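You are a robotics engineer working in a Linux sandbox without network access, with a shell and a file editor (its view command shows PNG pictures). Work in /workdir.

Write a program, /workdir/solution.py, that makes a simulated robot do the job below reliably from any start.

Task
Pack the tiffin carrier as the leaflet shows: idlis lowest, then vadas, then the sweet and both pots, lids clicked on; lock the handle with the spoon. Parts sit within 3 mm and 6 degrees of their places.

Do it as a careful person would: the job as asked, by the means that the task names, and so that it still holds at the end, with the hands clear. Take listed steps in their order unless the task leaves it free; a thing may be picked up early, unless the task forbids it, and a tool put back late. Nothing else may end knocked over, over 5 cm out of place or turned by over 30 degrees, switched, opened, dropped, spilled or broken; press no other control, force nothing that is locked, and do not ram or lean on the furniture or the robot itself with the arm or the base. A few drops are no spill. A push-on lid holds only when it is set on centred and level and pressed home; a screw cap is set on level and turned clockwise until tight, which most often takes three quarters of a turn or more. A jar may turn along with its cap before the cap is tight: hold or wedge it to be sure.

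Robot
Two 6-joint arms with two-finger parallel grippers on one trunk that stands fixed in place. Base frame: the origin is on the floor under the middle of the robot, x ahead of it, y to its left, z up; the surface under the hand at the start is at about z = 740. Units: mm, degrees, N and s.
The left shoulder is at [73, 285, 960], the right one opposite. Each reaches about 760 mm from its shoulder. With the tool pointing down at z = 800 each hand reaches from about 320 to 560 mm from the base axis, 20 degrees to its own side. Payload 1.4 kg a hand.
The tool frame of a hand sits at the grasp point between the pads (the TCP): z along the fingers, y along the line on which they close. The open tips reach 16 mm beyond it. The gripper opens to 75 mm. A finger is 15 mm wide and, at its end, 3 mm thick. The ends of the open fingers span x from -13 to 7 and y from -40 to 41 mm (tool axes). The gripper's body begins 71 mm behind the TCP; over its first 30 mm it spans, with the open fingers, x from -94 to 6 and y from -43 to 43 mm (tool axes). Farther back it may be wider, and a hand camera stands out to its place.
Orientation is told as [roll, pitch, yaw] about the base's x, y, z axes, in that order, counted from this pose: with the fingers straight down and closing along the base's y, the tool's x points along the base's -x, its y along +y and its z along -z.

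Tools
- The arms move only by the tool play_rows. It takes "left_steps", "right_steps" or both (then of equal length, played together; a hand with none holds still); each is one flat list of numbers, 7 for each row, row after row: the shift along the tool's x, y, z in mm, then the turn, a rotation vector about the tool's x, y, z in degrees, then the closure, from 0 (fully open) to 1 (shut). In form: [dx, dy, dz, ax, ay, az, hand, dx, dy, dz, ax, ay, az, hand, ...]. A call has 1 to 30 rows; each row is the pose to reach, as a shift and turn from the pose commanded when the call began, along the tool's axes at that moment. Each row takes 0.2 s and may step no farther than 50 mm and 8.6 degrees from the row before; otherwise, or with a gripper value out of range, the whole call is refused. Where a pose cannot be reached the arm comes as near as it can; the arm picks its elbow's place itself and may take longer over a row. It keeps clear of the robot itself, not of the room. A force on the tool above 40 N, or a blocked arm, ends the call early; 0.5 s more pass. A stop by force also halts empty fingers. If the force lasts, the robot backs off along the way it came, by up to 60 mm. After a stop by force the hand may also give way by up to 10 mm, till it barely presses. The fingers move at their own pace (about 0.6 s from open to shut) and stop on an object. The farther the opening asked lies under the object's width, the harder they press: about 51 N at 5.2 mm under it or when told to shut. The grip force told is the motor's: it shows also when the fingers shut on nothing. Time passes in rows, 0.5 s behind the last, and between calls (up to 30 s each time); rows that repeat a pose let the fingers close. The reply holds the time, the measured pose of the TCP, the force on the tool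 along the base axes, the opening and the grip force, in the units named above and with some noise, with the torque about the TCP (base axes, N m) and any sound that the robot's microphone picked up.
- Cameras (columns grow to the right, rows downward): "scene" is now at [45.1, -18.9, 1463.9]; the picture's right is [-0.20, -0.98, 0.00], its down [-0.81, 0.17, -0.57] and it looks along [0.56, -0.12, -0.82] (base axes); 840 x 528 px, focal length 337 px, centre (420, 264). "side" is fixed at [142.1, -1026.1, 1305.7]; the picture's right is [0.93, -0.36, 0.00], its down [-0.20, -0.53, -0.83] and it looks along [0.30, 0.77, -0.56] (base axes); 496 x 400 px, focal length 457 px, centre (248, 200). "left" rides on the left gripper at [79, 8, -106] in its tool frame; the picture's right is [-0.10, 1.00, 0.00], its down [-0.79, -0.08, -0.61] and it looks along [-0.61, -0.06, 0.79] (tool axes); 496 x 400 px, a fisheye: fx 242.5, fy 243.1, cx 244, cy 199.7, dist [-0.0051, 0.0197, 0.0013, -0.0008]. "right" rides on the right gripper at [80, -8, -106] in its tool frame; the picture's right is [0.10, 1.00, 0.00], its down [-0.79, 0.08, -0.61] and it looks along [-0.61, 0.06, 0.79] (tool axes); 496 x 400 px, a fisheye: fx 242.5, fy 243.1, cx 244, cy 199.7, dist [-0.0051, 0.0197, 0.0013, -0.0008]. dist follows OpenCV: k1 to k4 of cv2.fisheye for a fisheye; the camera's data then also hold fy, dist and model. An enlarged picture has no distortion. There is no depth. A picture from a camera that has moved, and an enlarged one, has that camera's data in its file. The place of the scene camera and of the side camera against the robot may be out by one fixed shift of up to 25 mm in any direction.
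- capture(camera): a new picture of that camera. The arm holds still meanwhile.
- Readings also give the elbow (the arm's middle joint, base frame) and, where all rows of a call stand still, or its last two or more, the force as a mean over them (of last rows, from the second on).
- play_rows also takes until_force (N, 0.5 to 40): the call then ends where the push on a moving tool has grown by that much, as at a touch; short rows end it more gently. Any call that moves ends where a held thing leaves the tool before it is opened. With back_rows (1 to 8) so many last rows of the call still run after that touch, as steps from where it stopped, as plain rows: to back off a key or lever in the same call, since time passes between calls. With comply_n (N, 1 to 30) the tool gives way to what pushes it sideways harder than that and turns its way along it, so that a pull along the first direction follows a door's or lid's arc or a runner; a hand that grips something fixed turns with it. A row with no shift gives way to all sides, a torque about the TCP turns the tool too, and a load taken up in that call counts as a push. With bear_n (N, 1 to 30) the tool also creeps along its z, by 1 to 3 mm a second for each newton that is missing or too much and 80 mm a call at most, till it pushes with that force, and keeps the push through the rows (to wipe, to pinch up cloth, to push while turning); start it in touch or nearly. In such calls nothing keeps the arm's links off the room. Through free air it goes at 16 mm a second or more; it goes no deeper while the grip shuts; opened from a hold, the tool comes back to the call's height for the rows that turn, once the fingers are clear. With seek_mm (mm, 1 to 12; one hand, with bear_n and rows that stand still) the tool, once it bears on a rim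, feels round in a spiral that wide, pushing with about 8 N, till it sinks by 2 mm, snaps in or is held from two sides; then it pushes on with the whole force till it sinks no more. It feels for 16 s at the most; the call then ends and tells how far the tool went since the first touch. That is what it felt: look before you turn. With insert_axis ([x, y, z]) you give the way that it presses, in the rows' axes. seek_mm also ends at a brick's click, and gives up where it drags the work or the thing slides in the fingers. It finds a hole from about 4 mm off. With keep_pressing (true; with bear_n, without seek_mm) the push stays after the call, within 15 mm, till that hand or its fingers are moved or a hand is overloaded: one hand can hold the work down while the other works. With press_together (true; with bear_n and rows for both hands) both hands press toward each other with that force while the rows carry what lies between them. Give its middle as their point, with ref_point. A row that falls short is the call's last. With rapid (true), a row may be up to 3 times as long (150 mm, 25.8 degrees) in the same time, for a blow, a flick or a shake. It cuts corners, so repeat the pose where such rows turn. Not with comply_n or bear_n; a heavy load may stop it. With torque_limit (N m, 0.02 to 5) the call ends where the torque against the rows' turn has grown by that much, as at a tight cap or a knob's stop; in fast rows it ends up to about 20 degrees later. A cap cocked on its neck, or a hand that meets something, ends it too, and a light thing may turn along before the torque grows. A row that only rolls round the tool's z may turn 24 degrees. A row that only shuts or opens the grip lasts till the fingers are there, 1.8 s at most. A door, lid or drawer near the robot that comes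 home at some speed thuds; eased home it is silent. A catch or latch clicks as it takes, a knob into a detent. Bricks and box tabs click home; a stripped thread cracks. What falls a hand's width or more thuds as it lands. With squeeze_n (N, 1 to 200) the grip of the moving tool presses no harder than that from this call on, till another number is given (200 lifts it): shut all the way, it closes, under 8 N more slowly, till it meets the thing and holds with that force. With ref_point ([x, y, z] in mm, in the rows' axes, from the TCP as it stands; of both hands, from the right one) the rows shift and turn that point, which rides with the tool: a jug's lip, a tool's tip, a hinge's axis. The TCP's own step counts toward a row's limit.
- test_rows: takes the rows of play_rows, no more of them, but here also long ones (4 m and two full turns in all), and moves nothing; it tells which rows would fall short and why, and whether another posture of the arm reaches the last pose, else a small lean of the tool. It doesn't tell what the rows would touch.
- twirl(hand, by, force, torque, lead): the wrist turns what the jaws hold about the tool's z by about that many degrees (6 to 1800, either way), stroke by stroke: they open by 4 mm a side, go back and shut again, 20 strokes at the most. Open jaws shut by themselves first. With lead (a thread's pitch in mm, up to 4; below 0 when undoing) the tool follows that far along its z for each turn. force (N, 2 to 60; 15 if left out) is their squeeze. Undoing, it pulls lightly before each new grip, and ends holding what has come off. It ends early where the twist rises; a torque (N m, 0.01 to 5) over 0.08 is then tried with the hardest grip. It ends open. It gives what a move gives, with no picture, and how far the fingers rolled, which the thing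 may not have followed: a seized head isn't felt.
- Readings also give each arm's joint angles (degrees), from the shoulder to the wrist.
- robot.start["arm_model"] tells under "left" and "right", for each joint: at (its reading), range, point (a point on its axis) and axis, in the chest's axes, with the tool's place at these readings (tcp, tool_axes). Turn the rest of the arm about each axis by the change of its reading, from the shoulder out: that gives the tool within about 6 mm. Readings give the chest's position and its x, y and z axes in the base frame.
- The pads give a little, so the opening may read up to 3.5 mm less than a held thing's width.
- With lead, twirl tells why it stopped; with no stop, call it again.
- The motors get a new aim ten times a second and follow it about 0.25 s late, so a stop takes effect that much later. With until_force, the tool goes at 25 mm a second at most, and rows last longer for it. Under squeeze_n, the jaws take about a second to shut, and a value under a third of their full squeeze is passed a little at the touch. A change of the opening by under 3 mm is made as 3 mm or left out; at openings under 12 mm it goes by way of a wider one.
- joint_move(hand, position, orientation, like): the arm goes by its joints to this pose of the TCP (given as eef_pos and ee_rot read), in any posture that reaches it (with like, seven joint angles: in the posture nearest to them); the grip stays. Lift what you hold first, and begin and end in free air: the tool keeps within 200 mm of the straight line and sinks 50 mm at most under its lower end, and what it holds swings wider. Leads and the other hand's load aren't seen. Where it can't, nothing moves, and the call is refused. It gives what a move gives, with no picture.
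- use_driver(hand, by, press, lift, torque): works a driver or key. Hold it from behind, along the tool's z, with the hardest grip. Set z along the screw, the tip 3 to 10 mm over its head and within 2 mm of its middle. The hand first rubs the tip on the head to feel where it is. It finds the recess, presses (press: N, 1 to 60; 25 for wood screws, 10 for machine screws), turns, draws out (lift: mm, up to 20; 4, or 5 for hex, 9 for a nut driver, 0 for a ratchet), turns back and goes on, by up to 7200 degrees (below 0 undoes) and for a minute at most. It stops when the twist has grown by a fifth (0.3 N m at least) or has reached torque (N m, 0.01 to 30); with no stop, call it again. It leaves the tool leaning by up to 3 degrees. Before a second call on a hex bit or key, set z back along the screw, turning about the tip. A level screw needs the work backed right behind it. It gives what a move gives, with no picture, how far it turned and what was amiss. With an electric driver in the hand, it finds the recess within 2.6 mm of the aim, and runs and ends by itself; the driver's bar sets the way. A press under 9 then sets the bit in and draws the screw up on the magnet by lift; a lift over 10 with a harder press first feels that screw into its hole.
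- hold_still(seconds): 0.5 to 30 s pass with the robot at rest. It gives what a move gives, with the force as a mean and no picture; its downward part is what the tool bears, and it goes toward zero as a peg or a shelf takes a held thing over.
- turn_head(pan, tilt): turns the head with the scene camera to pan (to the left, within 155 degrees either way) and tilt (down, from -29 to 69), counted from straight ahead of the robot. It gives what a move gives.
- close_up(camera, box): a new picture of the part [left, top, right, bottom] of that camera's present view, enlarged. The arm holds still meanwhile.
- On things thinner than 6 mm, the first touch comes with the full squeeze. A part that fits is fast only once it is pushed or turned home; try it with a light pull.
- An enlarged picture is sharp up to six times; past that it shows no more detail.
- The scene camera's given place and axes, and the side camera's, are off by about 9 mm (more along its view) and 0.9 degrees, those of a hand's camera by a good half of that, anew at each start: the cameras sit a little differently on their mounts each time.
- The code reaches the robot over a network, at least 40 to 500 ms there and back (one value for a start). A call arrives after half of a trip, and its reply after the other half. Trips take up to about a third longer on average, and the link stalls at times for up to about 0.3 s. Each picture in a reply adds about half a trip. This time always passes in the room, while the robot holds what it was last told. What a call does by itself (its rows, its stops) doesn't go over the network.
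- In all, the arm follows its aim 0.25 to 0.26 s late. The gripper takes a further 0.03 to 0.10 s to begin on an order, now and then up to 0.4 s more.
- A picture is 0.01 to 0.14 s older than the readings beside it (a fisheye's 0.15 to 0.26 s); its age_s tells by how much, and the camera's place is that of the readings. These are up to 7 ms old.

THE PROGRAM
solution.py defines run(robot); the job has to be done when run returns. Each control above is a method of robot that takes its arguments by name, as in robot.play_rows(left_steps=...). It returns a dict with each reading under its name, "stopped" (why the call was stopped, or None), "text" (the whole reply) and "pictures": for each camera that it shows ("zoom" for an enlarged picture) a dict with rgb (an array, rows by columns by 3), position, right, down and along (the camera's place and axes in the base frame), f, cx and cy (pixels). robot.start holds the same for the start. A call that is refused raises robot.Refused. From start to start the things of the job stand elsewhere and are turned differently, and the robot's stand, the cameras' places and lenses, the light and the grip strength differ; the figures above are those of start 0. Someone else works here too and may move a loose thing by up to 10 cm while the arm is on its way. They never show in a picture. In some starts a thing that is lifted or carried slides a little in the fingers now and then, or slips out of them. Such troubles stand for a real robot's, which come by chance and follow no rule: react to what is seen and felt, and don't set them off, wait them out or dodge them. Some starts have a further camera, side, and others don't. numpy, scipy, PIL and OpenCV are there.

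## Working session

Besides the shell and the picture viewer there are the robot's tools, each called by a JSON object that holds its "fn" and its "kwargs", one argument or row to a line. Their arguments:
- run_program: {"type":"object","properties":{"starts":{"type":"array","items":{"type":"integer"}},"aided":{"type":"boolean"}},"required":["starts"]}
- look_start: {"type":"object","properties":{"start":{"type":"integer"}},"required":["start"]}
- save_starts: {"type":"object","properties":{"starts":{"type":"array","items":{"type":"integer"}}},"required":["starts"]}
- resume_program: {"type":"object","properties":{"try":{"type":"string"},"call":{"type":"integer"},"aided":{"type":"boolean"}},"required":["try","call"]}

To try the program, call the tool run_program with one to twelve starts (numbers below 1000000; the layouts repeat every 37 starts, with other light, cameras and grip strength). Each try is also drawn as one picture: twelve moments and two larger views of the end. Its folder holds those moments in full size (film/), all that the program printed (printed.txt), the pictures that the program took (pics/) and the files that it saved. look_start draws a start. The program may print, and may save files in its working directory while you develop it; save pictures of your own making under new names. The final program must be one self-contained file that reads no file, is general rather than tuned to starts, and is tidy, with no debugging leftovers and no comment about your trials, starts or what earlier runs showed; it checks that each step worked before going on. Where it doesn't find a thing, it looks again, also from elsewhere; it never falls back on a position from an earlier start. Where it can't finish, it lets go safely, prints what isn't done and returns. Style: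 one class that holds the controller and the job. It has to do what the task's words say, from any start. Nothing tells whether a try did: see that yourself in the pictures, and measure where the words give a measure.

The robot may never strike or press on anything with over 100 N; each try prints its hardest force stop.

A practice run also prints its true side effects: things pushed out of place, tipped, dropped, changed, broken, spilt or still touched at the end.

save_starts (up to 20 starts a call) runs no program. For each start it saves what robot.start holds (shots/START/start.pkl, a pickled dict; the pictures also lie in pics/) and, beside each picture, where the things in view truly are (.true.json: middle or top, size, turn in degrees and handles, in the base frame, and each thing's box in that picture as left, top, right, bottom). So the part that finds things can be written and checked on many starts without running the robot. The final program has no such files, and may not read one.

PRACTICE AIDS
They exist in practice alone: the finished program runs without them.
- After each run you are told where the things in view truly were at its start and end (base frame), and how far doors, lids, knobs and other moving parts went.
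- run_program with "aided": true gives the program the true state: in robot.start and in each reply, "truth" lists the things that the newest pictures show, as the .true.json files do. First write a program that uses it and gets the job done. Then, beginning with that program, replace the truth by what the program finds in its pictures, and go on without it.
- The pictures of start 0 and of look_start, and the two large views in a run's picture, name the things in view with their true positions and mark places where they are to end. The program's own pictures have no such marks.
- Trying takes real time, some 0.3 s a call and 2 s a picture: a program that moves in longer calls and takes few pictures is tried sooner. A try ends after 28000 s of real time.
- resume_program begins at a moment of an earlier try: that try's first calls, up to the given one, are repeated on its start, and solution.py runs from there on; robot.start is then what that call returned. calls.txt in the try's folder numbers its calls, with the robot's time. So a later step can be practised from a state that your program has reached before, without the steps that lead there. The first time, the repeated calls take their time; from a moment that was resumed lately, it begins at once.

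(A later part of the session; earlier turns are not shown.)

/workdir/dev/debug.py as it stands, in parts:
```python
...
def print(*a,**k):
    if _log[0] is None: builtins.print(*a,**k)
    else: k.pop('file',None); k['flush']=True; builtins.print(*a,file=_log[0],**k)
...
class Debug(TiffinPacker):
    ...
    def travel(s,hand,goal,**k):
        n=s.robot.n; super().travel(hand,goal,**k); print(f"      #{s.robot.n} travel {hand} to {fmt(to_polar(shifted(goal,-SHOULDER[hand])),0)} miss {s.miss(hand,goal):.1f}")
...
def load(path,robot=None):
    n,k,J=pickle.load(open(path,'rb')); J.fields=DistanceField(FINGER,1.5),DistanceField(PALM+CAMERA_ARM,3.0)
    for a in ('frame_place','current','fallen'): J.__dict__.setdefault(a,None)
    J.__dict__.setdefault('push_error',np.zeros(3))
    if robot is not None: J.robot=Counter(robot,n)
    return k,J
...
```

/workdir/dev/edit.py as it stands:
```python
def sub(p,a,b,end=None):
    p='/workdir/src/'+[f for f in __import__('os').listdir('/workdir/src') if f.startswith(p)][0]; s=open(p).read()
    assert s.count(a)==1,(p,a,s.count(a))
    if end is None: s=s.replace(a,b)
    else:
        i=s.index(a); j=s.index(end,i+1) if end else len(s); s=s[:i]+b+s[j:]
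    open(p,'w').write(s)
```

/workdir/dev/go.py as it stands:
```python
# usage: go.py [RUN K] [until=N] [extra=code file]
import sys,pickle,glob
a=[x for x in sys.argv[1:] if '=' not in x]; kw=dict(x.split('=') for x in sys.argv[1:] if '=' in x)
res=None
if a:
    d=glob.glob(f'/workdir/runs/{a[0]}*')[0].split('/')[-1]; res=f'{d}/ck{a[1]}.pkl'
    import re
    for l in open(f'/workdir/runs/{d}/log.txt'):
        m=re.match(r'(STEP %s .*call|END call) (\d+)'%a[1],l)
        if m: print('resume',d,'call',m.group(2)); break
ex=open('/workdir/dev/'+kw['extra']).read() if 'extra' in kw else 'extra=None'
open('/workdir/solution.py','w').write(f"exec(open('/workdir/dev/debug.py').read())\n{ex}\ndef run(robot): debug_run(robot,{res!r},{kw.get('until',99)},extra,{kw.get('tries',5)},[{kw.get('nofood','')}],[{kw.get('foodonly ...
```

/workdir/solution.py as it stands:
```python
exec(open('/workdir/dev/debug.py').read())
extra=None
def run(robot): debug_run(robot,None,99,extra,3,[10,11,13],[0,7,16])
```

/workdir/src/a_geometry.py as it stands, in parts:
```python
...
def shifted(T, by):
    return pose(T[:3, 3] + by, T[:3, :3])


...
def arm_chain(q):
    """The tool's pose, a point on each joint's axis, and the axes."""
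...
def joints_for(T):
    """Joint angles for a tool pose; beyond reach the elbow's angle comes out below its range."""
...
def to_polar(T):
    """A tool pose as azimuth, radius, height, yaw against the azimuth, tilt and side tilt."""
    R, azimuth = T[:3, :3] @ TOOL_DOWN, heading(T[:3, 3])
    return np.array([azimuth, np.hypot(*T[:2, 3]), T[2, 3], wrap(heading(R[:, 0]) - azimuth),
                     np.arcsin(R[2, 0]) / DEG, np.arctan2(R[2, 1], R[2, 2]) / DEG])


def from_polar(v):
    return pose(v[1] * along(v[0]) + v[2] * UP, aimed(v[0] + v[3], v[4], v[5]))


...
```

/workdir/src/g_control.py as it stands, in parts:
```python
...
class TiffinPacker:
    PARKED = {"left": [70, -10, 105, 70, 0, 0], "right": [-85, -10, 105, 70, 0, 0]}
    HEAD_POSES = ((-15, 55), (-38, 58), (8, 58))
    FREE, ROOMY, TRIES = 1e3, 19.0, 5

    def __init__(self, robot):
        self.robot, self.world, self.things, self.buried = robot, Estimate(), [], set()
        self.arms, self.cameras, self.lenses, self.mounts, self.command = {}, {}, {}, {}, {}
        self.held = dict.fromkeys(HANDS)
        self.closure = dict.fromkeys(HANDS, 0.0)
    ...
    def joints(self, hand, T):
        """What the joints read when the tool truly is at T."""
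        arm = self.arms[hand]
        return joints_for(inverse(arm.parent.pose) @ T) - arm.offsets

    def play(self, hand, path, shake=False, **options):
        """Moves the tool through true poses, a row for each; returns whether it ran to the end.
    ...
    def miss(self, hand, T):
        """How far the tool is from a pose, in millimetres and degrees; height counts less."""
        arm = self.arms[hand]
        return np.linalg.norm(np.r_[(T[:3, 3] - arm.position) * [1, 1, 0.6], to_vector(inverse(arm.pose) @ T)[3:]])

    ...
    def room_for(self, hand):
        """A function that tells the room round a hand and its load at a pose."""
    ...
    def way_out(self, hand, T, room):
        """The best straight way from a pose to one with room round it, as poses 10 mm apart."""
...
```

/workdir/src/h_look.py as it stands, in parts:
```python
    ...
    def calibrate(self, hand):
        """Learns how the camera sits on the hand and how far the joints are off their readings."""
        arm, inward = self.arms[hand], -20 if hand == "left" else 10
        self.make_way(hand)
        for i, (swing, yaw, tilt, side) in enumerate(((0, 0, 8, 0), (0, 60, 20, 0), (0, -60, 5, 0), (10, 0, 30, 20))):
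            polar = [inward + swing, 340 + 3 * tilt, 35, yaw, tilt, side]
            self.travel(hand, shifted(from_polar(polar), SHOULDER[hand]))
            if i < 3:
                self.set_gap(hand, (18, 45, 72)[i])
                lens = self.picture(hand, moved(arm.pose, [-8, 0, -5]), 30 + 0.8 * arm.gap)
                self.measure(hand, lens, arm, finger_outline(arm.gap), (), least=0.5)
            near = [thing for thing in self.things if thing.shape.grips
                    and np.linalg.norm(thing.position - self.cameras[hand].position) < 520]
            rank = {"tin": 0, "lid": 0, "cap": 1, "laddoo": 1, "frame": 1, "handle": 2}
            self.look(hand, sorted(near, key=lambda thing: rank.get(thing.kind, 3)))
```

{"fn": "run_program", "kwargs": {
  "starts": [0,7,16,10,11,13],
  "aided": true
}}

```text
start 0: the program ran to its end; ended at 181 s after 95 calls; force stops 0; side effects: none; picture: runs/022_start0/film.png
truly, at the start (base frame, mm): tiffin frame middle [496.0, -198.0, 833.0], turned 89.0 degrees; tiffin tin middle [595.0, -13.0, 766.0], turned -27.0 degrees; tiffin tin middle [592.0, -367.0, 766.0], turned 97.0 degrees; tiffin tin middle [566.0, 191.0, 766.0], turned -54.0 degrees; idli middle [366.0, 153.0, 755.0], turned -85.0 degrees; vada middle [288.0, 146.0, 754.0], turned -85.0 degrees; idli middle [372.0, 75.0, 755.0], turned -85.0 degrees; vada middle [294.0, 69.0, 754.0], turned -85.0 degrees; idli middle [378.0, -3.0, 755.0], turned -85.0 degrees; vada middle [301.0, -9.0, 754.0], turned -85.0 degrees; chutney pot middle [264.0, -421.0, 755.0], turned -159.0 degrees; chutney pot middle [476.0, -341.0, 755.0], turned 57.0 degrees; laddoo sweet middle [379.0, -215.0, 758.0], turned -168.0 degrees; tiffin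 lid middle [652.0, -545.0, 752.0], turned 178.0 degrees; carrying handle middle [407.0, -504.0, 765.0], turned 135.0 degrees; tiffin spoon middle [298.0, -566.0, 754.0], turned -90.0 degrees
truly, at the end (base frame, mm): tiffin frame middle [496.0, -198.0, 833.0], turned 89.0 degrees; tiffin tin middle [595.0, -13.0, 766.0], turned -27.0 degrees; tiffin tin middle [592.0, -367.0, 766.0], turned 97.0 degrees; tiffin tin middle [566.0, 191.0, 766.0], turned -54.0 degrees; idli middle [366.0, 153.0, 755.0], turned -85.0 degrees; vada middle [288.0, 146.0, 754.0], turned -85.0 degrees; idli middle [372.0, 75.0, 755.0], turned -85.0 degrees; vada middle [294.0, 69.0, 754.0], turned -85.0 degrees; idli middle [378.0, -3.0, 755.0], turned -85.0 degrees; vada middle [301.0, -9.0, 754.0], turned -85.0 degrees; chutney pot middle [264.0, -421.0, 755.0], turned -159.0 degrees; chutney pot middle [476.0, -341.0, 755.0], turned 57.0 degrees; laddoo sweet middle [379.0, -215.0, 758.0], turned -168.0 degrees; tiffin lid middle [652.0, -545.0, 752.0], turned 178.0 degrees; carrying handle middle [407.0, -504.0, 765.0], turned 135.0 degrees; tiffin spoon middle [298.0, -566.0, 754.0], turned -90.0 degrees
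FAILED RuntimeError('gave up at checking the hands')

start 7: the program ran to its end; ended at 168 s after 92 calls; force stops 0; side effects: none; picture: runs/022_start7/film.png
truly, at the start (base frame, mm): tiffin frame middle [452.0, -195.0, 833.0], turned 93.0 degrees; tiffin tin middle [577.0, -35.0, 766.0], turned 20.0 degrees; tiffin tin middle [584.0, -360.0, 766.0], turned -21.0 degrees; tiffin tin middle [576.0, 191.0, 766.0], turned 116.0 degrees; idli middle [376.0, 152.0, 755.0], turned -84.0 degrees; vada middle [299.0, 144.0, 754.0], turned -84.0 degrees; idli middle [385.0, 74.0, 755.0], turned -84.0 degrees; vada middle [307.0, 66.0, 754.0], turned -84.0 degrees; idli middle [393.0, -3.0, 755.0], turned -84.0 degrees; vada middle [315.0, -11.0, 754.0], turned -84.0 degrees; chutney pot middle [610.0, -175.0, 755.0], turned -145.0 degrees; chutney pot middle [308.0, -148.0, 755.0], turned 151.0 degrees; laddoo sweet middle [331.0, -258.0, 758.0], turned 154.0 degrees; tiffin lid middle [559.0, -575.0, 752.0], turned 70.0 degrees; carrying handle middle [375.0, -562.0, 765.0], turned -85.0 degrees; tiffin spoon middle [306.0, -549.0, 754.0], turned -89.0 degrees
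truly, at the end (base frame, mm): tiffin frame middle [452.0, -195.0, 833.0], turned 93.0 degrees; tiffin tin middle [577.0, -35.0, 766.0], turned 20.0 degrees; tiffin tin middle [584.0, -360.0, 766.0], turned -21.0 degrees; tiffin tin middle [576.0, 191.0, 766.0], turned 116.0 degrees; idli middle [376.0, 152.0, 755.0], turned -84.0 degrees; vada middle [299.0, 144.0, 754.0], turned -84.0 degrees; idli middle [385.0, 74.0, 755.0], turned -84.0 degrees; vada middle [307.0, 66.0, 754.0], turned -84.0 degrees; idli middle [393.0, -3.0, 755.0], turned -84.0 degrees; vada middle [315.0, -11.0, 754.0], turned -84.0 degrees; chutney pot middle [610.0, -175.0, 755.0], turned -145.0 degrees; chutney pot middle [308.0, -148.0, 755.0], turned 151.0 degrees; laddoo sweet middle [331.0, -258.0, 758.0], turned 154.0 degrees; tiffin lid middle [559.0, -575.0, 752.0], turned 70.0 degrees; carrying handle middle [375.0, -562.0, 765.0], turned -85.0 degrees; tiffin spoon middle [306.0, -549.0, 754.0], turned -89.0 degrees
FAILED RuntimeError('gave up at checking the hands')

start 16: the program ran to its end; ended at 190 s after 120 calls; force stops 0; side effects: none; picture: runs/022_start16/film.png
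truly, at the start (base frame, mm): tiffin frame middle [639.0, -153.0, 833.0], turned -167.0 degrees; tiffin tin middle [674.0, 91.0, 766.0], turned -7.0 degrees; tiffin tin middle [630.0, -360.0, 766.0], turned -139.0 degrees; tiffin tin middle [671.0, 262.0, 766.0], turned 173.0 degrees; idli middle [465.0, 259.0, 755.0], turned -86.0 degrees; vada middle [387.0, 254.0, 754.0], turned -86.0 degrees; idli middle [470.0, 181.0, 755.0], turned -86.0 degrees; vada middle [392.0, 176.0, 754.0], turned -86.0 degrees; idli middle [475.0, 104.0, 755.0], turned -86.0 degrees; vada middle [397.0, 98.0, 754.0], turned -86.0 degrees; chutney pot middle [445.0, -48.0, 755.0], turned 98.0 degrees; chutney pot middle [355.0, -346.0, 755.0], turned -172.0 degrees; laddoo sweet middle [366.0, -27.0, 758.0], turned 59.0 degrees; tiffin lid middle [659.0, -583.0, 752.0], turned 40.0 degrees; carrying handle middle [466.0, -562.0, 765.0], turned -22.0 degrees; tiffin spoon middle [328.0, -541.0, 754.0], turned -80.0 degrees
truly, at the end (base frame, mm): tiffin frame middle [639.0, -153.0, 833.0], turned -167.0 degrees; tiffin tin middle [674.0, 91.0, 766.0], turned -7.0 degrees; tiffin tin middle [630.0, -360.0, 766.0], turned -139.0 degrees; tiffin tin middle [671.0, 262.0, 766.0], turned 173.0 degrees; idli middle [465.0, 259.0, 755.0], turned -86.0 degrees; vada middle [387.0, 254.0, 754.0], turned -86.0 degrees; idli middle [470.0, 181.0, 755.0], turned -86.0 degrees; vada middle [392.0, 176.0, 754.0], turned -86.0 degrees; idli middle [475.0, 104.0, 755.0], turned -86.0 degrees; vada middle [397.0, 98.0, 754.0], turned -86.0 degrees; chutney pot middle [445.0, -48.0, 755.0], turned 98.0 degrees; chutney pot middle [355.0, -346.0, 755.0], turned -172.0 degrees; laddoo sweet middle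 [366.0, -27.0, 758.0], turned 59.0 degrees; tiffin lid middle [659.0, -583.0, 752.0], turned 40.0 degrees; carrying handle middle [466.0, -562.0, 765.0], turned -22.0 degrees; tiffin spoon middle [328.0, -541.0, 754.0], turned -80.0 degrees
FAILED RuntimeError('gave up at checking the hands')

start 10: the program ran to its end; ended at 185 s after 80 calls; force stops 0; side effects: none; picture: runs/022_start10/film.png
truly, at the start (base frame, mm): tiffin frame middle [561.0, -170.0, 833.0], turned -11.0 degrees; tiffin tin middle [551.0, 3.0, 766.0], turned 71.0 degrees; tiffin tin middle [567.0, -343.0, 766.0], turned -5.0 degrees; tiffin tin middle [556.0, 195.0, 766.0], turned -24.0 degrees; idli middle [366.0, 185.0, 755.0], turned -89.0 degrees; vada middle [288.0, 184.0, 754.0], turned -89.0 degrees; idli middle [367.0, 107.0, 755.0], turned -89.0 degrees; vada middle [289.0, 106.0, 754.0], turned -89.0 degrees; idli middle [368.0, 29.0, 755.0], turned -89.0 degrees; vada middle [290.0, 28.0, 754.0], turned -89.0 degrees; chutney pot middle [461.0, -637.0, 755.0], turned 27.0 degrees; chutney pot middle [364.0, -290.0, 755.0], turned 121.0 degrees; laddoo sweet middle [321.0, -92.0, 758.0], turned -160.0 degrees; tiffin lid middle [589.0, -613.0, 752.0], turned -24.0 degrees; carrying handle middle [399.0, -439.0, 765.0], turned 138.0 degrees; tiffin spoon middle [334.0, -615.0, 754.0], turned -116.0 degrees
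truly, at the end (base frame, mm): tiffin frame middle [448.0, -95.0, 833.0], turned 56.0 degrees; tiffin tin middle [551.0, 3.0, 766.0], turned 71.0 degrees; tiffin tin middle [567.0, -343.0, 766.0], turned -5.0 degrees; tiffin tin middle [556.0, 195.0, 766.0], turned -24.0 degrees; idli middle [366.0, 185.0, 755.0], turned -89.0 degrees; vada middle [288.0, 184.0, 754.0], turned -89.0 degrees; idli middle [367.0, 107.0, 755.0], turned -89.0 degrees; vada middle [289.0, 106.0, 754.0], turned -89.0 degrees; idli middle [368.0, 29.0, 755.0], turned -89.0 degrees; vada middle [290.0, 28.0, 754.0], turned -89.0 degrees; chutney pot middle [461.0, -637.0, 755.0], turned 27.0 degrees; chutney pot middle [364.0, -290.0, 755.0], turned 121.0 degrees; laddoo sweet middle [321.0, -92.0, 758.0], turned -160.0 degrees; tiffin lid middle [589.0, -613.0, 752.0], turned -24.0 degrees; carrying handle middle [399.0, -439.0, 765.0], turned 138.0 degrees; tiffin spoon middle [334.0, -615.0, 754.0], turned -116.0 degrees
FAILED RuntimeError('gave up at the tin for the idlis')

start 11: the program ran to its end; ended at 270 s after 143 calls; force stops 0; side effects: none; picture: runs/022_start11/film.png
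truly, at the start (base frame, mm): tiffin frame middle [449.0, -114.0, 833.0], turned -177.0 degrees; tiffin tin middle [623.0, 70.0, 766.0], turned -18.0 degrees; tiffin tin middle [546.0, -282.0, 766.0], turned 19.0 degrees; tiffin tin middle [572.0, 252.0, 766.0], turned 176.0 degrees; idli middle [407.0, 204.0, 755.0], turned -90.0 degrees; vada middle [329.0, 204.0, 754.0], turned -90.0 degrees; idli middle [407.0, 126.0, 755.0], turned -90.0 degrees; vada middle [329.0, 126.0, 754.0], turned -90.0 degrees; idli middle [406.0, 48.0, 755.0], turned -90.0 degrees; vada middle [328.0, 48.0, 754.0], turned -90.0 degrees; chutney pot middle [597.0, -85.0, 755.0], turned -150.0 degrees; chutney pot middle [378.0, -249.0, 755.0], turned -103.0 degrees; laddoo sweet middle [291.0, -247.0, 758.0], turned -158.0 degrees; tiffin lid middle [578.0, -473.0, 752.0], turned 9.0 degrees; carrying handle middle [426.0, -499.0, 765.0], turned 108.0 degrees; tiffin spoon middle [312.0, -524.0, 754.0], turned -61.0 degrees
truly, at the end (base frame, mm): tiffin frame middle [449.0, -114.0, 833.0], turned -177.0 degrees; tiffin tin middle [623.0, 70.0, 766.0], turned -18.0 degrees; tiffin tin middle [546.0, -282.0, 766.0], turned 19.0 degrees; tiffin tin middle [572.0, 252.0, 766.0], turned 176.0 degrees; idli middle [407.0, 204.0, 755.0], turned -90.0 degrees; vada middle [329.0, 204.0, 754.0], turned -90.0 degrees; idli middle [407.0, 126.0, 755.0], turned -90.0 degrees; vada middle [329.0, 126.0, 754.0], turned -90.0 degrees; idli middle [406.0, 48.0, 755.0], turned -90.0 degrees; vada middle [328.0, 48.0, 754.0], turned -90.0 degrees; chutney pot middle [597.0, -85.0, 755.0], turned -150.0 degrees; chutney pot middle [378.0, -249.0, 755.0], turned -103.0 degrees; laddoo sweet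 middle [291.0, -247.0, 758.0], turned -158.0 degrees; tiffin lid middle [578.0, -473.0, 752.0], turned 9.0 degrees; carrying handle middle [426.0, -499.0, 765.0], turned 108.0 degrees; tiffin spoon middle [312.0, -524.0, 754.0], turned -61.0 degrees
FAILED RuntimeError('gave up at checking the hands')

start 13: the program ran to its end; ended at 194 s after 97 calls; force stops 0; side effects: none; picture: runs/022_start13/film.png
truly, at the start (base frame, mm): tiffin frame middle [506.0, -123.0, 833.0], turned -67.0 degrees; tiffin tin middle [539.0, 69.0, 766.0], turned 80.0 degrees; tiffin tin middle [593.0, -297.0, 766.0], turned 101.0 degrees; tiffin tin middle [699.0, 277.0, 766.0], turned 36.0 degrees; idli middle [377.0, 328.0, 755.0], turned -85.0 degrees; vada middle [300.0, 321.0, 754.0], turned -85.0 degrees; idli middle [384.0, 250.0, 755.0], turned -85.0 degrees; vada middle [306.0, 243.0, 754.0], turned -85.0 degrees; idli middle [391.0, 173.0, 755.0], turned -85.0 degrees; vada middle [313.0, 166.0, 754.0], turned -85.0 degrees; chutney pot middle [368.0, -185.0, 755.0], turned 10.0 degrees; chutney pot middle [423.0, 67.0, 755.0], turned 137.0 degrees; laddoo sweet middle [318.0, 69.0, 758.0], turned 88.0 degrees; tiffin lid middle [697.0, -476.0, 752.0], turned 122.0 degrees; carrying handle middle [450.0, -460.0, 765.0], turned 149.0 degrees; tiffin spoon middle [296.0, -462.0, 754.0], turned -109.0 degrees
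truly, at the end (base frame, mm): tiffin frame middle [506.0, -123.0, 833.0], turned -67.0 degrees; tiffin tin middle [539.0, 69.0, 766.0], turned 80.0 degrees; tiffin tin middle [593.0, -297.0, 766.0], turned 101.0 degrees; tiffin tin middle [699.0, 277.0, 766.0], turned 36.0 degrees; idli middle [377.0, 328.0, 755.0], turned -85.0 degrees; vada middle [300.0, 321.0, 754.0], turned -85.0 degrees; idli middle [384.0, 250.0, 755.0], turned -85.0 degrees; vada middle [306.0, 243.0, 754.0], turned -85.0 degrees; idli middle [391.0, 173.0, 755.0], turned -85.0 degrees; vada middle [313.0, 166.0, 754.0], turned -85.0 degrees; chutney pot middle [368.0, -185.0, 755.0], turned 10.0 degrees; chutney pot middle [423.0, 67.0, 755.0], turned 137.0 degrees; laddoo sweet middle [318.0, 69.0, 758.0], turned 88.0 degrees; tiffin lid middle [697.0, -476.0, 752.0], turned 122.0 degrees; carrying handle middle [450.0, -460.0, 765.0], turned 149.0 degrees; tiffin spoon middle [296.0, -462.0, 754.0], turned -109.0 degrees
FAILED RuntimeError('gave up at checking the hands')
```

```bash
cd /workdir; cat > dev/lg <<'EOF'
#!/bin/sh
# compact log: dev/lg RUNDIRPREFIX [from-step]
for d in /workdir/runs/$1*; do echo "== $(basename $d)"; awk -v s="${2:-0}" '/^STEP/{on=($2>=s)} on' $d/log.txt | grep -v -E '^      (~|#)|^      [a-z]+[0-9]? |^  File|^    [a-z ~^]|^Traceback|^$' | cut -c1-${W:-220}; done
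EOF
chmod +x dev/lg; dev/lg 022_start0; dev/lg 022_start10; grep -E 'travel' runs/022_start0/log.txt; head -40 /tmp/top.txt
```

```text
== 022_start0
STEP 0 finding the parts call 0 t 0 real 0 cpu 4
STEP 1 checking the hands call 26 t 16 real 91 cpu 24
   TROUBLE no clear way for the left arm @ debug_run/attempt/<lambda>/calibrate/travel/travel
checking the hands: no clear way for the left arm
  #35 RECOVER 1
   TRUE in frame: frame[0.0 0.0 93.0]y0t0
   TROUBLE no clear way for the left arm @ debug_run/attempt/<lambda>/calibrate/travel/travel
checking the hands: no clear way for the left arm
  #65 RECOVER 2
   TRUE in frame: frame[0.0 -0.0 93.0]y0t0
   TROUBLE no clear way for the left arm @ debug_run/attempt/<lambda>/calibrate/travel/travel
checking the hands: no clear way for the left arm
RuntimeError: gave up at checking the hands
== 022_start10
STEP 0 finding the parts call 0 t 0 real 0 cpu 4
STEP 1 checking the hands call 26 t 16 real 91 cpu 25
STEP 2 the frame call 60 t 112 real 171 cpu 31
  #60 TAKE frame0 right tilt 15 side 0 room 23/39 at [557 -164 740]
  #69 taken True in hand off [0.6 -0.9 -1.3 -0.2 0.0 0.2]
   TRUE in frame: frame[0.0 0.0 93.0]y0t0
STEP 3 the tin for the idlis call 79 t 153 real 223 cpu 37
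  #79 TAKE tin0 left tilt 22 side 0 room 27/22 at [545 9 740]
   TROUBLE no clear way for the right arm @ take/grasp/make_way/park/travel/travel
the tin for the idlis: no clear way for the right arm
  #79 RECOVER 1
   TRUE in frame: frame[0.0 0.0 93.0]y0t0
   TROUBLE no clear way for the right arm @ recover/recover/survey/park/travel/travel
the tin for the idlis: no clear way for the right arm
  #80 RECOVER 2
   TRUE in frame: frame[0.0 0.0 93.0]y0t0
   TROUBLE no clear way for the right arm @ recover/recover/survey/park/travel/travel
the tin for the idlis: no clear way for the right arm
RuntimeError: gave up at the tin for the idlis
      #2 travel left to [70 243 55 0 15 0] miss 0.8
      #4 travel right to [-85 243 55 0 15 0] miss 1.4
      #28 travel left to [-20 364 35 0 8 0] miss 1.3
      #32 travel left to [-20 400 35 60 20 0] miss 0.9
   TROUBLE no clear way for the left arm @ debug_run/attempt/<lambda>/calibrate/travel/travel
      #36 travel left to [70 247 55 -2 16 -0] miss 2.4
      #58 travel left to [-20 364 35 0 8 0] miss 0.7
      #62 travel left to [-20 400 35 60 20 0] miss 0.7
   TROUBLE no clear way for the left arm @ debug_run/attempt/<lambda>/calibrate/travel/travel
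      #66 travel left to [71 249 56 -3 16 0] miss 2.4
      #88 travel left to [-20 364 35 0 8 0] miss 1.5
      #92 travel left to [-20 400 35 60 20 0] miss 0.7
   TROUBLE no clear way for the left arm @ debug_run/attempt/<lambda>/calibrate/travel/travel
00:17:26
MiB Swap:      0.0 total,      0.0 free,      0.0 used.   3639.0 avail Mem 

  PID USER      PR  NI    VIRT    RES    SHR S  %CPU  %MEM     TIME+ COMMAND
    1 root      10 -10   68016  13700   9916 S   0.0   0.3   2:27.59 process_a+
    2 root      20   0       0      0      0 S   0.0   0.0   0:00.01 kthreadd
    3 root      20   0       0      0      0 S   0.0   0.0   0:00.00 pool_work+
    4 root       0 -20       0      0      0 I   0.0   0.0   0:00.00 kworker/R+
    5 root       0 -20       0      0      0 I   0.0   0.0   0:00.00 kworker/R+
    6 root       0 -20       0      0      0 I   0.0   0.0   0:00.00 kworker/R+
    7 root       0 -20       0      0      0 I   0.0   0.0   0:00.00 kworker/R+
    8 root       0 -20       0      0      0 I   0.0   0.0   0:00.00 kworker/R+
   10 root       0 -20       0      0      0 I   0.0   0.0   0:00.00 kworker/0+
   13 root       0 -20       0      0      0 I   0.0   0.0   0:00.00 kworker/R+
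   14 root      20   0       0      0      0 S   0.0   0.0   0:00.10 ksoftirqd+
   15 root      20   0       0      0      0 I   0.0   0.0   0:08.23 rcu_preem+
   16 root      20   0       0      0      0 S   0.0   0.0   0:00.00 rcu_exp_p+
00:18:27
MiB Swap:      0.0 total,      0.0 free,      0.0 used.   3523.6 avail Mem 

  PID USER      PR  NI    VIRT    RES    SHR S  %CPU  %MEM     TIME+ COMMAND
 5935 agent     20   0  411424  91160  48484 R  42.0   2.2   0:01.64 python3.13
 5953 agent     20   0  134924  29712  15676 R  42.0   0.7   0:00.41 python3.13
 5957 agent     20   0  143688  32028  17296 R  42.0   0.8   0:00.43 python3.13
 5960 agent     20   0   98184  24280  14492 R  42.0   0.6   0:00.22 python3.13
   23 root      rt   0       0      0      0 S   4.2   0.0   0:00.35 migration+
  443 root      20   0   35700  20236   5576 S   4.2   0.5   5:09.79 python3.13
 5962 agent     20   0    8484   5576   3316 R   4.2   0.1   0:00.03 top
    1 root      10 -10   71812  16624   9916 S   0.0   0.4   2:28.28 process_a+
    2 root      20   0       0      0      0 S   0.0   0.0   0:00.01 kthreadd
    3 root      20   0       0      0      0 S   0.0   0.0   0:00.00 pool_work+
    4 root       0 -20       0      0      0 I   0.0   0.0   0:00.00 kworker/R+
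    5 root       0 -20       0      0      0 I   0.0   0.0   0:00.00 kworker/R+
    6 root       0 -20       0      0      0 I   0.0   0.0   0:00.00 kworker/R+
00:19:27
MiB Swap:      0.0 total,      0.0 free,      0.0 used.   2724.1 avail Mem 

  PID USER      PR  NI    VIRT    RES    SHR S  %CPU  %MEM     TIME+ COMMAND
 5953 agent     20   0  554684 242476  58716 S  41.8   5.9   0:17.09 python3.13
 5957 agent     20   0  523496 211236  58680 R  18.6   5.2   0:15.30 python3.13
```

```bash
cd /workdir; sed -n 36,50p /tmp/top.txt; cat > /tmp/t.py <<'EOF'
exec(open('/workdir/dev/debug.py').read())
for path,hand,g in (('runs/022_start0/ckrec1.pkl','left',[-20,355,35,-60,5,0]),('runs/022_start10/ckrec1.pkl','right',None)):
    k,J=load(path); arm=J.arms[hand]
    goal=shifted(from_polar(g),SHOULDER[hand]) if g else arm.parent.pose @ arm_chain(J.PARKED[hand] + arm.offsets)[0]
    room=J.room_for(hand); P=lambda T: to_polar(shifted(T,-SHOULDER[hand])).round(0)
    out,into=J.way_out(hand,arm.pose,room),J.way_out(hand,goal,room)
    print(hand,'from',P(arm.pose),arm.read.round(0),[round(room(T)) for T in out],P(out[-1]))
    print('  to',P(goal),J.joints(hand,goal).round(0),[round(room(T)) for T in into],P(into[-1]),J.joints(hand,into[-1]).round(0))
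EOF
python /tmp/t.py
```

```text
MiB Swap:      0.0 total,      0.0 free,      0.0 used.   2724.1 avail Mem 

  PID USER      PR  NI    VIRT    RES    SHR S  %CPU  %MEM     TIME+ COMMAND
 5953 agent     20   0  554684 242476  58716 S  41.8   5.9   0:17.09 python3.13
 5957 agent     20   0  523496 211236  58680 R  18.6   5.2   0:15.30 python3.13
 5960 agent     20   0  528692 211596  58632 R  18.6   5.2   0:15.11 python3.13
 5950 agent     20   0   21020  17348   8788 S  13.9   0.4   0:00.69 python3.13
 5954 agent     20   0   20660  16992   8788 S  13.9   0.4   0:00.71 python3.13
    1 root      10 -10   75868  19360   9916 S   9.3   0.5   2:29.86 process_a+
 5247 root      20   0       0      0      0 I   4.6   0.0   0:00.53 kworker/1+
 5526 root      20   0       0      0      0 I   4.6   0.0   0:16.01 kdamond.0
 5949 agent     20   0   20660  16940   8748 S   4.6   0.4   0:00.82 python3.13
    2 root      20   0       0      0      0 S   0.0   0.0   0:00.01 kthreadd
    3 root      20   0       0      0      0 S   0.0   0.0   0:00.00 pool_work+
    4 root       0 -20       0      0      0 I   0.0   0.0   0:00.00 kworker/R+
left from [-20. 398.  36.  59.  20.  -0.] [-21.  26.  68.  77.  18. -61.] [39] [-20. 398.  36.  59.  20.  -0.]
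  to [-20. 355.  35. -60.   5.   0.] [-24.  23.  73.  83.  -4.  54.] [-70] [-20. 355.  35. -60.   5.   0.] [-24.  23.  73.  83.  -4.  54.]
right from [ 25. 387.   7.  32.  17.  -2.] [ 24.  18.  85.  58.   9. -31.] [24] [ 25. 387.   7.  32.  17.  -2.]
  to [-83. 226.  47.  -2.  12.  -1.] [-85. -10. 105.  70.   0.  -0.] [-13] [-83. 226.  47.  -2.  12.  -1.] [-85. -10. 105.  70.   0.  -0.]
```

```bash
cd /workdir; pkill -f 'seq 1 200'; cat > /tmp/e5.py <<'EOF'
exec(open('/workdir/dev/edit.py').read())
sub('g', '''        arm = self.arms[hand]
        if np.abs(arm.read - self.PARKED[hand]).max() > 6:
            self.travel(hand, arm.parent.pose @ arm_chain(self.PARKED[hand] + arm.offsets)[0])
''', '''        parked = shifted(from_polar(self.PARKED[hand]), SHOULDER[hand])
        if self.miss(hand, parked) > 45:
            self.travel(hand, parked)
''')
sub('g', '''PARKED = {"left": [70, -10, 105, 70, 0, 0], "right": [-85, -10, 105, 70, 0, 0]}''', '''PARKED = {"left": [70, 255, 50, 0, 16, 0], "right": [-85, 255, 50, 0, 16, 0]}''')
sub('h', '((0, 0, 8, 0), (0, 60, 20, 0), (0, -60, 5, 0), (10, 0, 30, 20))', '((0, 0, 12, 0), (0, 55, 24, 0), (0, -55, 24, 0), (10, 0, 30, 20))')
sub('h', 'polar = [inward + swing, 340 + 3 * tilt, 35, yaw, tilt, side]', 'polar = [inward + swing, 340 + 2 * tilt, 35, yaw, tilt, side]')
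EOF
python /tmp/e5.py; python - <<'EOF'
exec(open('/workdir/dev/core.py').read())
for swing,yaw,tilt,side in ((0, 0, 12, 0), (0, 55, 24, 0), (0, -55, 24, 0), (10, 0, 30, 20)):
    print(joints_for(from_polar([swing,340+2*tilt,35,yaw,tilt,side])))
print(joints_for(from_polar([70, 255, 50, 0, 16, 0])))
EOF
python dev/go.py tries=3 nofood=10,11,13 foodonly=0,7,16
```

```text
[ 0.   19.15 77.83 71.03  0.    0.  ]
[ -3.46  18.86  78.74  69.29  20.28 -56.1 ]
[  3.46  18.86  78.74  69.29 -20.28  56.1 ]
[ 1.02 12.88 90.64 49.7  24.28 -8.53]
[ 70.    -8.53 104.99  67.54  -0.     0.  ]
```

{"fn": "run_program", "kwargs": {
  "starts": [0,7,10,11],
  "aided": true
}}

```text
start 0: the program ran to its end; ended at 1739 s after 745 calls; force stops 0; side effects: none; picture: runs/023_start0/film.png
truly, at the start (base frame, mm): tiffin frame middle [496.0, -198.0, 833.0], turned 89.0 degrees; tiffin tin middle [595.0, -13.0, 766.0], turned -27.0 degrees; tiffin tin middle [592.0, -367.0, 766.0], turned 97.0 degrees; tiffin tin middle [566.0, 191.0, 766.0], turned -54.0 degrees; idli middle [366.0, 153.0, 755.0], turned -85.0 degrees; vada middle [288.0, 146.0, 754.0], turned -85.0 degrees; idli middle [372.0, 75.0, 755.0], turned -85.0 degrees; vada middle [294.0, 69.0, 754.0], turned -85.0 degrees; idli middle [378.0, -3.0, 755.0], turned -85.0 degrees; vada middle [301.0, -9.0, 754.0], turned -85.0 degrees; chutney pot middle [264.0, -421.0, 755.0], turned -159.0 degrees; chutney pot middle [476.0, -341.0, 755.0], turned 57.0 degrees; laddoo sweet middle [379.0, -215.0, 758.0], turned -168.0 degrees; tiffin lid middle [652.0, -545.0, 752.0], turned 178.0 degrees; carrying handle middle [407.0, -504.0, 765.0], turned 135.0 degrees; tiffin spoon middle [298.0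, -566.0, 754.0], turned -90.0 degrees
truly, at the end (base frame, mm): tiffin frame middle [401.0, -131.0, 833.0], turned 51.0 degrees; tiffin tin middle [401.0, -132.0, 770.0], turned 51.0 degrees; tiffin tin middle [402.0, -131.0, 816.0], turned -129.0 degrees; tiffin tin middle [566.0, 191.0, 766.0], turned -54.0 degrees; idli middle [422.0, -150.0, 761.0], turned -101.0 degrees; vada middle [288.0, 146.0, 754.0], turned -85.0 degrees; idli middle [371.0, -141.0, 761.0], turned -84.0 degrees; vada middle [294.0, 69.0, 754.0], turned -85.0 degrees; idli middle [405.0, -100.0, 761.0], turned -75.0 degrees; vada middle [519.0, -61.0, 750.0], turned -15.0 degrees; chutney pot middle [264.0, -421.0, 755.0], turned -159.0 degrees; chutney pot middle [476.0, -341.0, 755.0], turned 57.0 degrees; laddoo sweet middle [383.0, -260.0, 758.0], turned -178.0 degrees; tiffin lid middle [652.0, -545.0, 752.0], turned 178.0 degrees; carrying handle middle [407.0, -504.0, 765.0], turned 135.0 degrees; tiffin spoon middle [298.0, -566.0, 754.0], turned -90.0 degrees
FAILED RuntimeError('gave up at the first vada')

start 7: the program ran to its end; ended at 1313 s after 581 calls; force stops 0; side effects: none; picture: runs/023_start7/film.png
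truly, at the start (base frame, mm): tiffin frame middle [452.0, -195.0, 833.0], turned 93.0 degrees; tiffin tin middle [577.0, -35.0, 766.0], turned 20.0 degrees; tiffin tin middle [584.0, -360.0, 766.0], turned -21.0 degrees; tiffin tin middle [576.0, 191.0, 766.0], turned 116.0 degrees; idli middle [376.0, 152.0, 755.0], turned -84.0 degrees; vada middle [299.0, 144.0, 754.0], turned -84.0 degrees; idli middle [385.0, 74.0, 755.0], turned -84.0 degrees; vada middle [307.0, 66.0, 754.0], turned -84.0 degrees; idli middle [393.0, -3.0, 755.0], turned -84.0 degrees; vada middle [315.0, -11.0, 754.0], turned -84.0 degrees; chutney pot middle [610.0, -175.0, 755.0], turned -145.0 degrees; chutney pot middle [308.0, -148.0, 755.0], turned 151.0 degrees; laddoo sweet middle [331.0, -258.0, 758.0], turned 154.0 degrees; tiffin lid middle [559.0, -575.0, 752.0], turned 70.0 degrees; carrying handle middle [375.0, -562.0, 765.0], turned -85.0 degrees; tiffin spoon middle [306.0, -549.0, 754.0], turned -89.0 degrees
truly, at the end (base frame, mm): tiffin frame middle [375.0, -149.0, 833.0], turned 61.0 degrees; tiffin tin middle [377.0, -148.0, 770.0], turned 61.0 degrees; tiffin tin middle [376.0, -147.0, 816.0], turned 62.0 degrees; tiffin tin middle [576.0, 191.0, 766.0], turned 116.0 degrees; idli middle [401.0, -162.0, 761.0], turned -89.0 degrees; vada middle [299.0, 144.0, 754.0], turned -84.0 degrees; idli middle [350.0, -162.0, 761.0], turned -92.0 degrees; vada middle [307.0, 66.0, 754.0], turned -84.0 degrees; idli middle [375.0, -117.0, 761.0], turned 30.0 degrees; vada middle [382.0, -123.0, 806.0], turned -68.0 degrees; chutney pot middle [610.0, -175.0, 755.0], turned -145.0 degrees; chutney pot middle [396.0, -322.0, 755.0], turned 121.0 degrees; laddoo sweet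 middle [331.0, -258.0, 758.0], turned 154.0 degrees; tiffin lid middle [559.0, -575.0, 752.0], turned 70.0 degrees; carrying handle middle [375.0, -562.0, 765.0], turned -85.0 degrees; tiffin spoon middle [306.0, -549.0, 754.0], turned -89.0 degrees
FAILED RuntimeError('gave up at the first vada')

start 10: the program ran to its end; ended at 1510 s after 725 calls; force stops 0; side effects: tiffin pot1 lid is still touched; picture: runs/023_start10/film.png
truly, at the start (base frame, mm): tiffin frame middle [561.0, -170.0, 833.0], turned -11.0 degrees; tiffin tin middle [551.0, 3.0, 766.0], turned 71.0 degrees; tiffin tin middle [567.0, -343.0, 766.0], turned -5.0 degrees; tiffin tin middle [556.0, 195.0, 766.0], turned -24.0 degrees; idli middle [366.0, 185.0, 755.0], turned -89.0 degrees; vada middle [288.0, 184.0, 754.0], turned -89.0 degrees; idli middle [367.0, 107.0, 755.0], turned -89.0 degrees; vada middle [289.0, 106.0, 754.0], turned -89.0 degrees; idli middle [368.0, 29.0, 755.0], turned -89.0 degrees; vada middle [290.0, 28.0, 754.0], turned -89.0 degrees; chutney pot middle [461.0, -637.0, 755.0], turned 27.0 degrees; chutney pot middle [364.0, -290.0, 755.0], turned 121.0 degrees; laddoo sweet middle [321.0, -92.0, 758.0], turned -160.0 degrees; tiffin lid middle [589.0, -613.0, 752.0], turned -24.0 degrees; carrying handle middle [399.0, -439.0, 765.0], turned 138.0 degrees; tiffin spoon middle [334.0, -615.0, 754.0], turned -116.0 degrees
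truly, at the end (base frame, mm): tiffin frame middle [451.0, -81.0, 833.0], turned 55.0 degrees; tiffin tin middle [452.0, -80.0, 770.0], turned 55.0 degrees; tiffin tin middle [452.0, -80.0, 816.0], turned 55.0 degrees; tiffin tin middle [452.0, -80.0, 862.0], turned -125.0 degrees; idli middle [366.0, 185.0, 755.0], turned -89.0 degrees; vada middle [288.0, 184.0, 754.0], turned -89.0 degrees; idli middle [367.0, 107.0, 755.0], turned -89.0 degrees; vada middle [289.0, 106.0, 754.0], turned -89.0 degrees; idli middle [368.0, 29.0, 755.0], turned -89.0 degrees; vada middle [290.0, 28.0, 754.0], turned -89.0 degrees; chutney pot middle [424.0, -93.0, 857.0], turned 91.0 degrees; chutney pot middle [454.0, -52.0, 857.0], turned -143.0 degrees; laddoo sweet middle [475.0, -97.0, 860.0], turned -161.0 degrees; tiffin lid middle [589.0, -613.0, 752.0], turned -24.0 degrees; carrying handle middle [399.0, -439.0, 765.0], turned 138.0 degrees; tiffin spoon middle [334.0, -615.0, 754.0], turned -116.0 degrees
FAILED RuntimeError("gave up at the first pot's lid")

start 11: the program ran to its end; ended at 1683 s after 820 calls; force stops 0; side effects: none; picture: runs/023_start11/film.png
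truly, at the start (base frame, mm): tiffin frame middle [449.0, -114.0, 833.0], turned -177.0 degrees; tiffin tin middle [623.0, 70.0, 766.0], turned -18.0 degrees; tiffin tin middle [546.0, -282.0, 766.0], turned 19.0 degrees; tiffin tin middle [572.0, 252.0, 766.0], turned 176.0 degrees; idli middle [407.0, 204.0, 755.0], turned -90.0 degrees; vada middle [329.0, 204.0, 754.0], turned -90.0 degrees; idli middle [407.0, 126.0, 755.0], turned -90.0 degrees; vada middle [329.0, 126.0, 754.0], turned -90.0 degrees; idli middle [406.0, 48.0, 755.0], turned -90.0 degrees; vada middle [328.0, 48.0, 754.0], turned -90.0 degrees; chutney pot middle [597.0, -85.0, 755.0], turned -150.0 degrees; chutney pot middle [378.0, -249.0, 755.0], turned -103.0 degrees; laddoo sweet middle [291.0, -247.0, 758.0], turned -158.0 degrees; tiffin lid middle [578.0, -473.0, 752.0], turned 9.0 degrees; carrying handle middle [426.0, -499.0, 765.0], turned 108.0 degrees; tiffin spoon middle [312.0, -524.0, 754.0], turned -61.0 degrees
truly, at the end (base frame, mm): tiffin frame middle [412.0, -115.0, 833.0], turned -127.0 degrees; tiffin tin middle [412.0, -115.0, 816.0], turned 53.0 degrees; tiffin tin middle [413.0, -115.0, 770.0], turned 53.0 degrees; tiffin tin middle [413.0, -114.0, 862.0], turned 53.0 degrees; idli middle [407.0, 204.0, 755.0], turned -90.0 degrees; vada middle [329.0, 204.0, 754.0], turned -90.0 degrees; idli middle [407.0, 126.0, 755.0], turned -90.0 degrees; vada middle [329.0, 126.0, 754.0], turned -90.0 degrees; idli middle [406.0, 48.0, 755.0], turned -90.0 degrees; vada middle [328.0, 48.0, 754.0], turned -90.0 degrees; chutney pot middle [597.0, -85.0, 755.0], turned -150.0 degrees; chutney pot middle [419.0, -87.0, 857.0], turned 22.0 degrees; laddoo sweet middle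 [438.0, -133.0, 860.0], turned -136.0 degrees; tiffin lid middle [578.0, -473.0, 752.0], turned 9.0 degrees; carrying handle middle [426.0, -499.0, 765.0], turned 108.0 degrees; tiffin spoon middle [312.0, -524.0, 754.0], turned -61.0 degrees
FAILED RuntimeError('gave up at the first pot')
```

```bash
cd /workdir; W=190 dev/lg 023_start0 2 | sed 's/ @ .*attempt\// @/'
```

```text
== 023_start0
STEP 2 the frame call 60 t 108 real 165 cpu 26
  #60 TAKE laddoo0 right tilt 26 side 0 room 35/37 at [380 -214 740]
  #70 taken True in hand off [-1.4 0.0 -0.9 -0.1 -0.2 0.1]
  #77 TAKE frame0 right tilt 15 side 0 room 39/39 at [495 -197 740]
  #86 taken True in hand off [0.9 -0.5 -0.6 0.2 -0.2 -0.4]
   TRUE in frame: frame[0.0 -0.0 93.0]y0t0
STEP 3 the tin for the idlis call 95 t 179 real 258 cpu 35
  #95 TAKE tin1 right tilt 32 side 0 room 29/13 at [595 -12 740]
  #109 taken True in hand off [-1.3 0.1 -11.3 -0.4 -0.5 -3.2]
   TROUBLE the frame is not where it was @stack_tin/lower/watch
the tin for the idlis: the frame is not where it was
  #114 RECOVER 1
   TRUE in frame: frame[0.0 0.0 93.0]y0t0
  #146 TAKE frame0 right tilt 15 side 0 room 39/39 at [479 -124 740]
  #158 taken True in hand off [0.7 0.1 -0.2 0.1 -0.2 -0.5]
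  #167 TAKE tin1 right tilt 22 side 0 room 33/14 at [565 -202 740]
  #177 taken True in hand off [0.8 -0.4 2.5 -2.0 -0.4 0.6]
   #204 NOTE seat [-0.12 1.01 -0.96]
   #208 NOTE tin off [-0.21 0.13 -0.70 -0.81 -0.39 -0.07]
   TRUE in frame: frame[0.0 0.0 93.0]y0t0 tin[-0.6 0.8 30.0]y0t0
STEP 4 the first idli call 208 t 399 real 598 cpu 64
  #208 TAKE idli0 left tilt 28 side 8 room 15/6 at [380 -2 744]
   #218 STOPPED play_rows: stopped in row 2 (left hand): the held thing left the tool; the commanded pose is now the measured one
   #218 TEXT stopped in row 2 (left hand): the held thing left the tool; the commanded pose is now the measured one
  #225 taken True in hand off [2.7 0.2 -1.0 -0.3 2.0 0.2]
   #244 NOTE seat [0.59 -1.58 1.39]
   #249 NOTE idli off [13.37 28.52 -0.01]
   #249 NOTE push [-9.31 22.69 -0.00] 5.11 0.00 [42.00 12.00] 8.00
   #265 NOTE pushed [0.38 -0.51 0.00] [-0.1, -0.9, 0.2]
   #269 NOTE push error [0.45 1.33 -0.01] [0.00 0.00 0.00]
   #269 NOTE idli off [2.20 8.95 0.56]
   #269 NOTE push [-5.58 7.34 -0.00] 7.42 0.00 [42.00 17.00] 0.00
   #283 NOTE pushed [0.29 -0.46 0.00] [0.8, -0.9, -1.0]
   #287 NOTE push error [-7.73 1.20 0.01] [0.31 0.93 -0.00]
   #287 NOTE idli off [0.54 -0.28 0.69]
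   TRUE in frame: frame[0.0 0.0 93.0]y0t0 tin[0.1 1.4 30.0]y0t0 idli[-25.8 -15.8 21.0]y55t0
STEP 5 the second idli call 287 t 598 real 845 cpu 87
  #287 TAKE idli1 left tilt 32 side -8 room 19/5 at [374 75 744]
   #296 STOPPED play_rows: stopped in row 2 (left hand): the held thing left the tool; the commanded pose is now the measured one
   #296 TEXT stopped in row 2 (left hand): the held thing left the tool; the commanded pose is now the measured one
  #299 taken True in hand off [0.0 -0.0 -0.8 0.3 1.2 0.2]
   #318 NOTE seat [-0.22 -0.36 0.26]
   #323 NOTE idli off [-12.18 27.01 -0.02]
   #323 NOTE push [-22.18 4.54 -0.00] 6.15 0.00 [42.00 -12.00] -8.00
   #340 NOTE pushed [0.47 -0.18 0.00] [0.4, 0.1, 0.2]
   #344 NOTE push error [2.36 -2.50 0.02] [-3.00 1.77 0.00]
   #344 NOTE idli off [0.60 4.99 0.51]
   #344 NOTE push [-3.48 3.62 -0.00] 7.97 0.00 [36.00 -17.00] 8.00
   #358 NOTE pushed [0.25 -0.16 0.00] [0.9, -0.4, 0.1]
   #362 NOTE push error [1.15 -1.33 0.00] [-1.35 0.02 0.00]
   #362 NOTE idli off [1.11 -1.04 0.74]
   TRUE in frame: frame[0.0 0.0 93.0]y0t0 tin[0.0 0.0 30.0]y0t0 idli[26.0 -16.2 21.0]y44t0 idli[-27.4 -17.0 21.0]y54t0
STEP 6 the third idli call 362 t 790 real 1045 cpu 117
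  #362 TAKE idli2 left tilt 42 side 0 room 16/6 at [368 153 744]
  #372 taken True in hand off [-1.1 0.2 -1.0 0.5 2.4 0.2]
   #391 NOTE seat [1.49 -0.40 1.26]
   #397 NOTE idli off [-1.58 0.69 -0.00]
  #397 TAKE idli2 left tilt 42 side 2 room 5/6 at [428 -150 747]
  #409 taken True in hand off [-0.5 -0.2 0.8 -0.1 -0.1 -0.1]
   #424 NOTE seat [0.12 -1.11 1.66]
   #429 NOTE idli off [0.93 0.97 0.00]
   TRUE in frame: frame[0.0 0.0 93.0]y0t0 tin[0.0 0.0 30.0]y0t0 idli[1.6 28.3 21.0]y27t0 idli[26.7 -17.0 21.0]y45t0 idli[-27.4 -17.0 21.0]y54t0
STEP 7 the tin for the vadas call 429 t 963 real 1298 cpu 143
  #429 TAKE tin2 right tilt 12 side 0 room 25/19 at [595 -368 740]
  #445 taken True in hand off [0.1 -0.5 0.5 -1.7 0.1 0.7]
   #460 STOPPED play_rows: stopped in row 6 (right hand): the force on the tool changed by as much as was asked; the commanded pose now lies on the row's line, as far along as the tool got
   #461 STOPPED play_rows: stopped in row 4 (right hand): the force on the tool changed by as much as was asked; the commanded pose now lies on the row's line, as far along as the tool got
   #462 STOPPED play_rows: stopped in row 3 (right hand): the force on the tool changed by as much as was asked; the commanded pose now lies on the row's line, as far along as the tool got
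   #477 STOPPED play_rows: stopped in row 6 (right hand): the force on the tool changed by as much as was asked; the commanded pose now lies on the row's line, as far along as the tool got
   #478 STOPPED play_rows: stopped in row 3 (right hand): the force on the tool changed by as much as was asked; the commanded pose now lies on the row's line, as far along as the tool got
   #501 NOTE seat [0.91 2.47 -0.62]
   #505 NOTE tin off [-0.64 -0.37 -0.61 -0.38 0.37 0.50]
   TRUE in frame: frame[0.0 0.0 93.0]y0t0 tin[0.8 0.6 30.0]y0t0 tin[-0.6 0.8 76.0]y0t0 idli[1.6 28.3 21.0]y28t0 idli[26.7 -17.0 21.0]y45t0 idli[-26.6 -16.4 21.0]y54t0
STEP 8 the first vada call 505 t 1108 real 1500 cpu 154
  #505 TAKE vada1 left tilt 26 side 8 room 16/6 at [303 -10 744]
   #518 STOPPED play_rows: stopped in row 2 (left hand): the held thing left the tool; the commanded pose is now the measured one
   #518 TEXT stopped in row 2 (left hand): the held thing left the tool; the commanded pose is now the measured one
  #521 taken True in hand off [0.3 0.2 -1.9 0.2 -2.1 -0.3]
   TROUBLE something is in the way of the vada @push_in/set_in
the first vada: something is in the way of the vada
  #527 RECOVER 2
   TRUE in frame: frame[0.0 0.0 93.0]y0t0 tin[0.8 0.6 30.0]y0t0 tin[-0.6 0.8 76.0]y-0t0 idli[1.6 28.3 21.0]y28t0 idli[26.7 -17.0 21.0]y45t0 idli[-26.6 -16.4 21.0]y54t0 vada[-12.7 14.1 121.0]
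  #565 TAKE vada1 left tilt 34 side 8 room 5/6 at [522 -62 740]
  #577 taken False
  #577 TAKE vada1 left tilt 34 side 8 room 5/6 at [522 -62 740]
  #589 taken False
  #589 TAKE vada1 left tilt 34 side 8 room 5/6 at [522 -62 740]
  #600 taken False
  #600 TAKE vada1 left tilt 34 side 8 room 5/6 at [522 -62 740]
  #612 taken False
  #612 TAKE vada1 left tilt 34 side 8 room 5/6 at [522 -62 740]
  #624 taken False
  #624 TAKE vada1 left tilt 34 side 8 room 5/6 at [522 -62 740]
  #635 taken False
  #635 TAKE vada1 left tilt 34 side 8 room 5/6 at [522 -62 740]
  #646 taken False
   TROUBLE could not take up the vada @push_in/set_in/fetch
the first vada: could not take up the vada
  #646 RECOVER 3
   TRUE in frame: frame[0.0 0.0 93.0]y0t0 tin[0.8 0.6 30.0]y0t0 tin[-0.6 0.8 76.0]y0t0 idli[1.6 28.3 21.0]y28t0 idli[26.7 -17.0 21.0]y45t0 idli[-26.6 -16.4 21.0]y54t0
  #668 TAKE vada1 left tilt 34 side 8 room 5/6 at [523 -62 740]
  #679 taken False
  #679 TAKE vada1 left tilt 34 side 8 room 5/6 at [523 -62 740]
  #690 taken False
  #690 TAKE vada1 left tilt 34 side 8 room 5/6 at [523 -62 740]
  #701 taken False
  #701 TAKE vada1 left tilt 34 side 8 room 5/6 at [523 -62 740]
  #712 taken False
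  #712 TAKE vada1 left tilt 34 side 8 room 5/6 at [523 -62 740]
  #723 taken False
  #723 TAKE vada1 left tilt 34 side 8 room 5/6 at [523 -62 740]
  #734 taken False
  #734 TAKE vada1 left tilt 34 side 8 room 5/6 at [523 -62 740]
  #745 taken False
   TROUBLE could not take up the vada @push_in/set_in/fetch
the first vada: could not take up the vada
RuntimeError: gave up at the first vada
```

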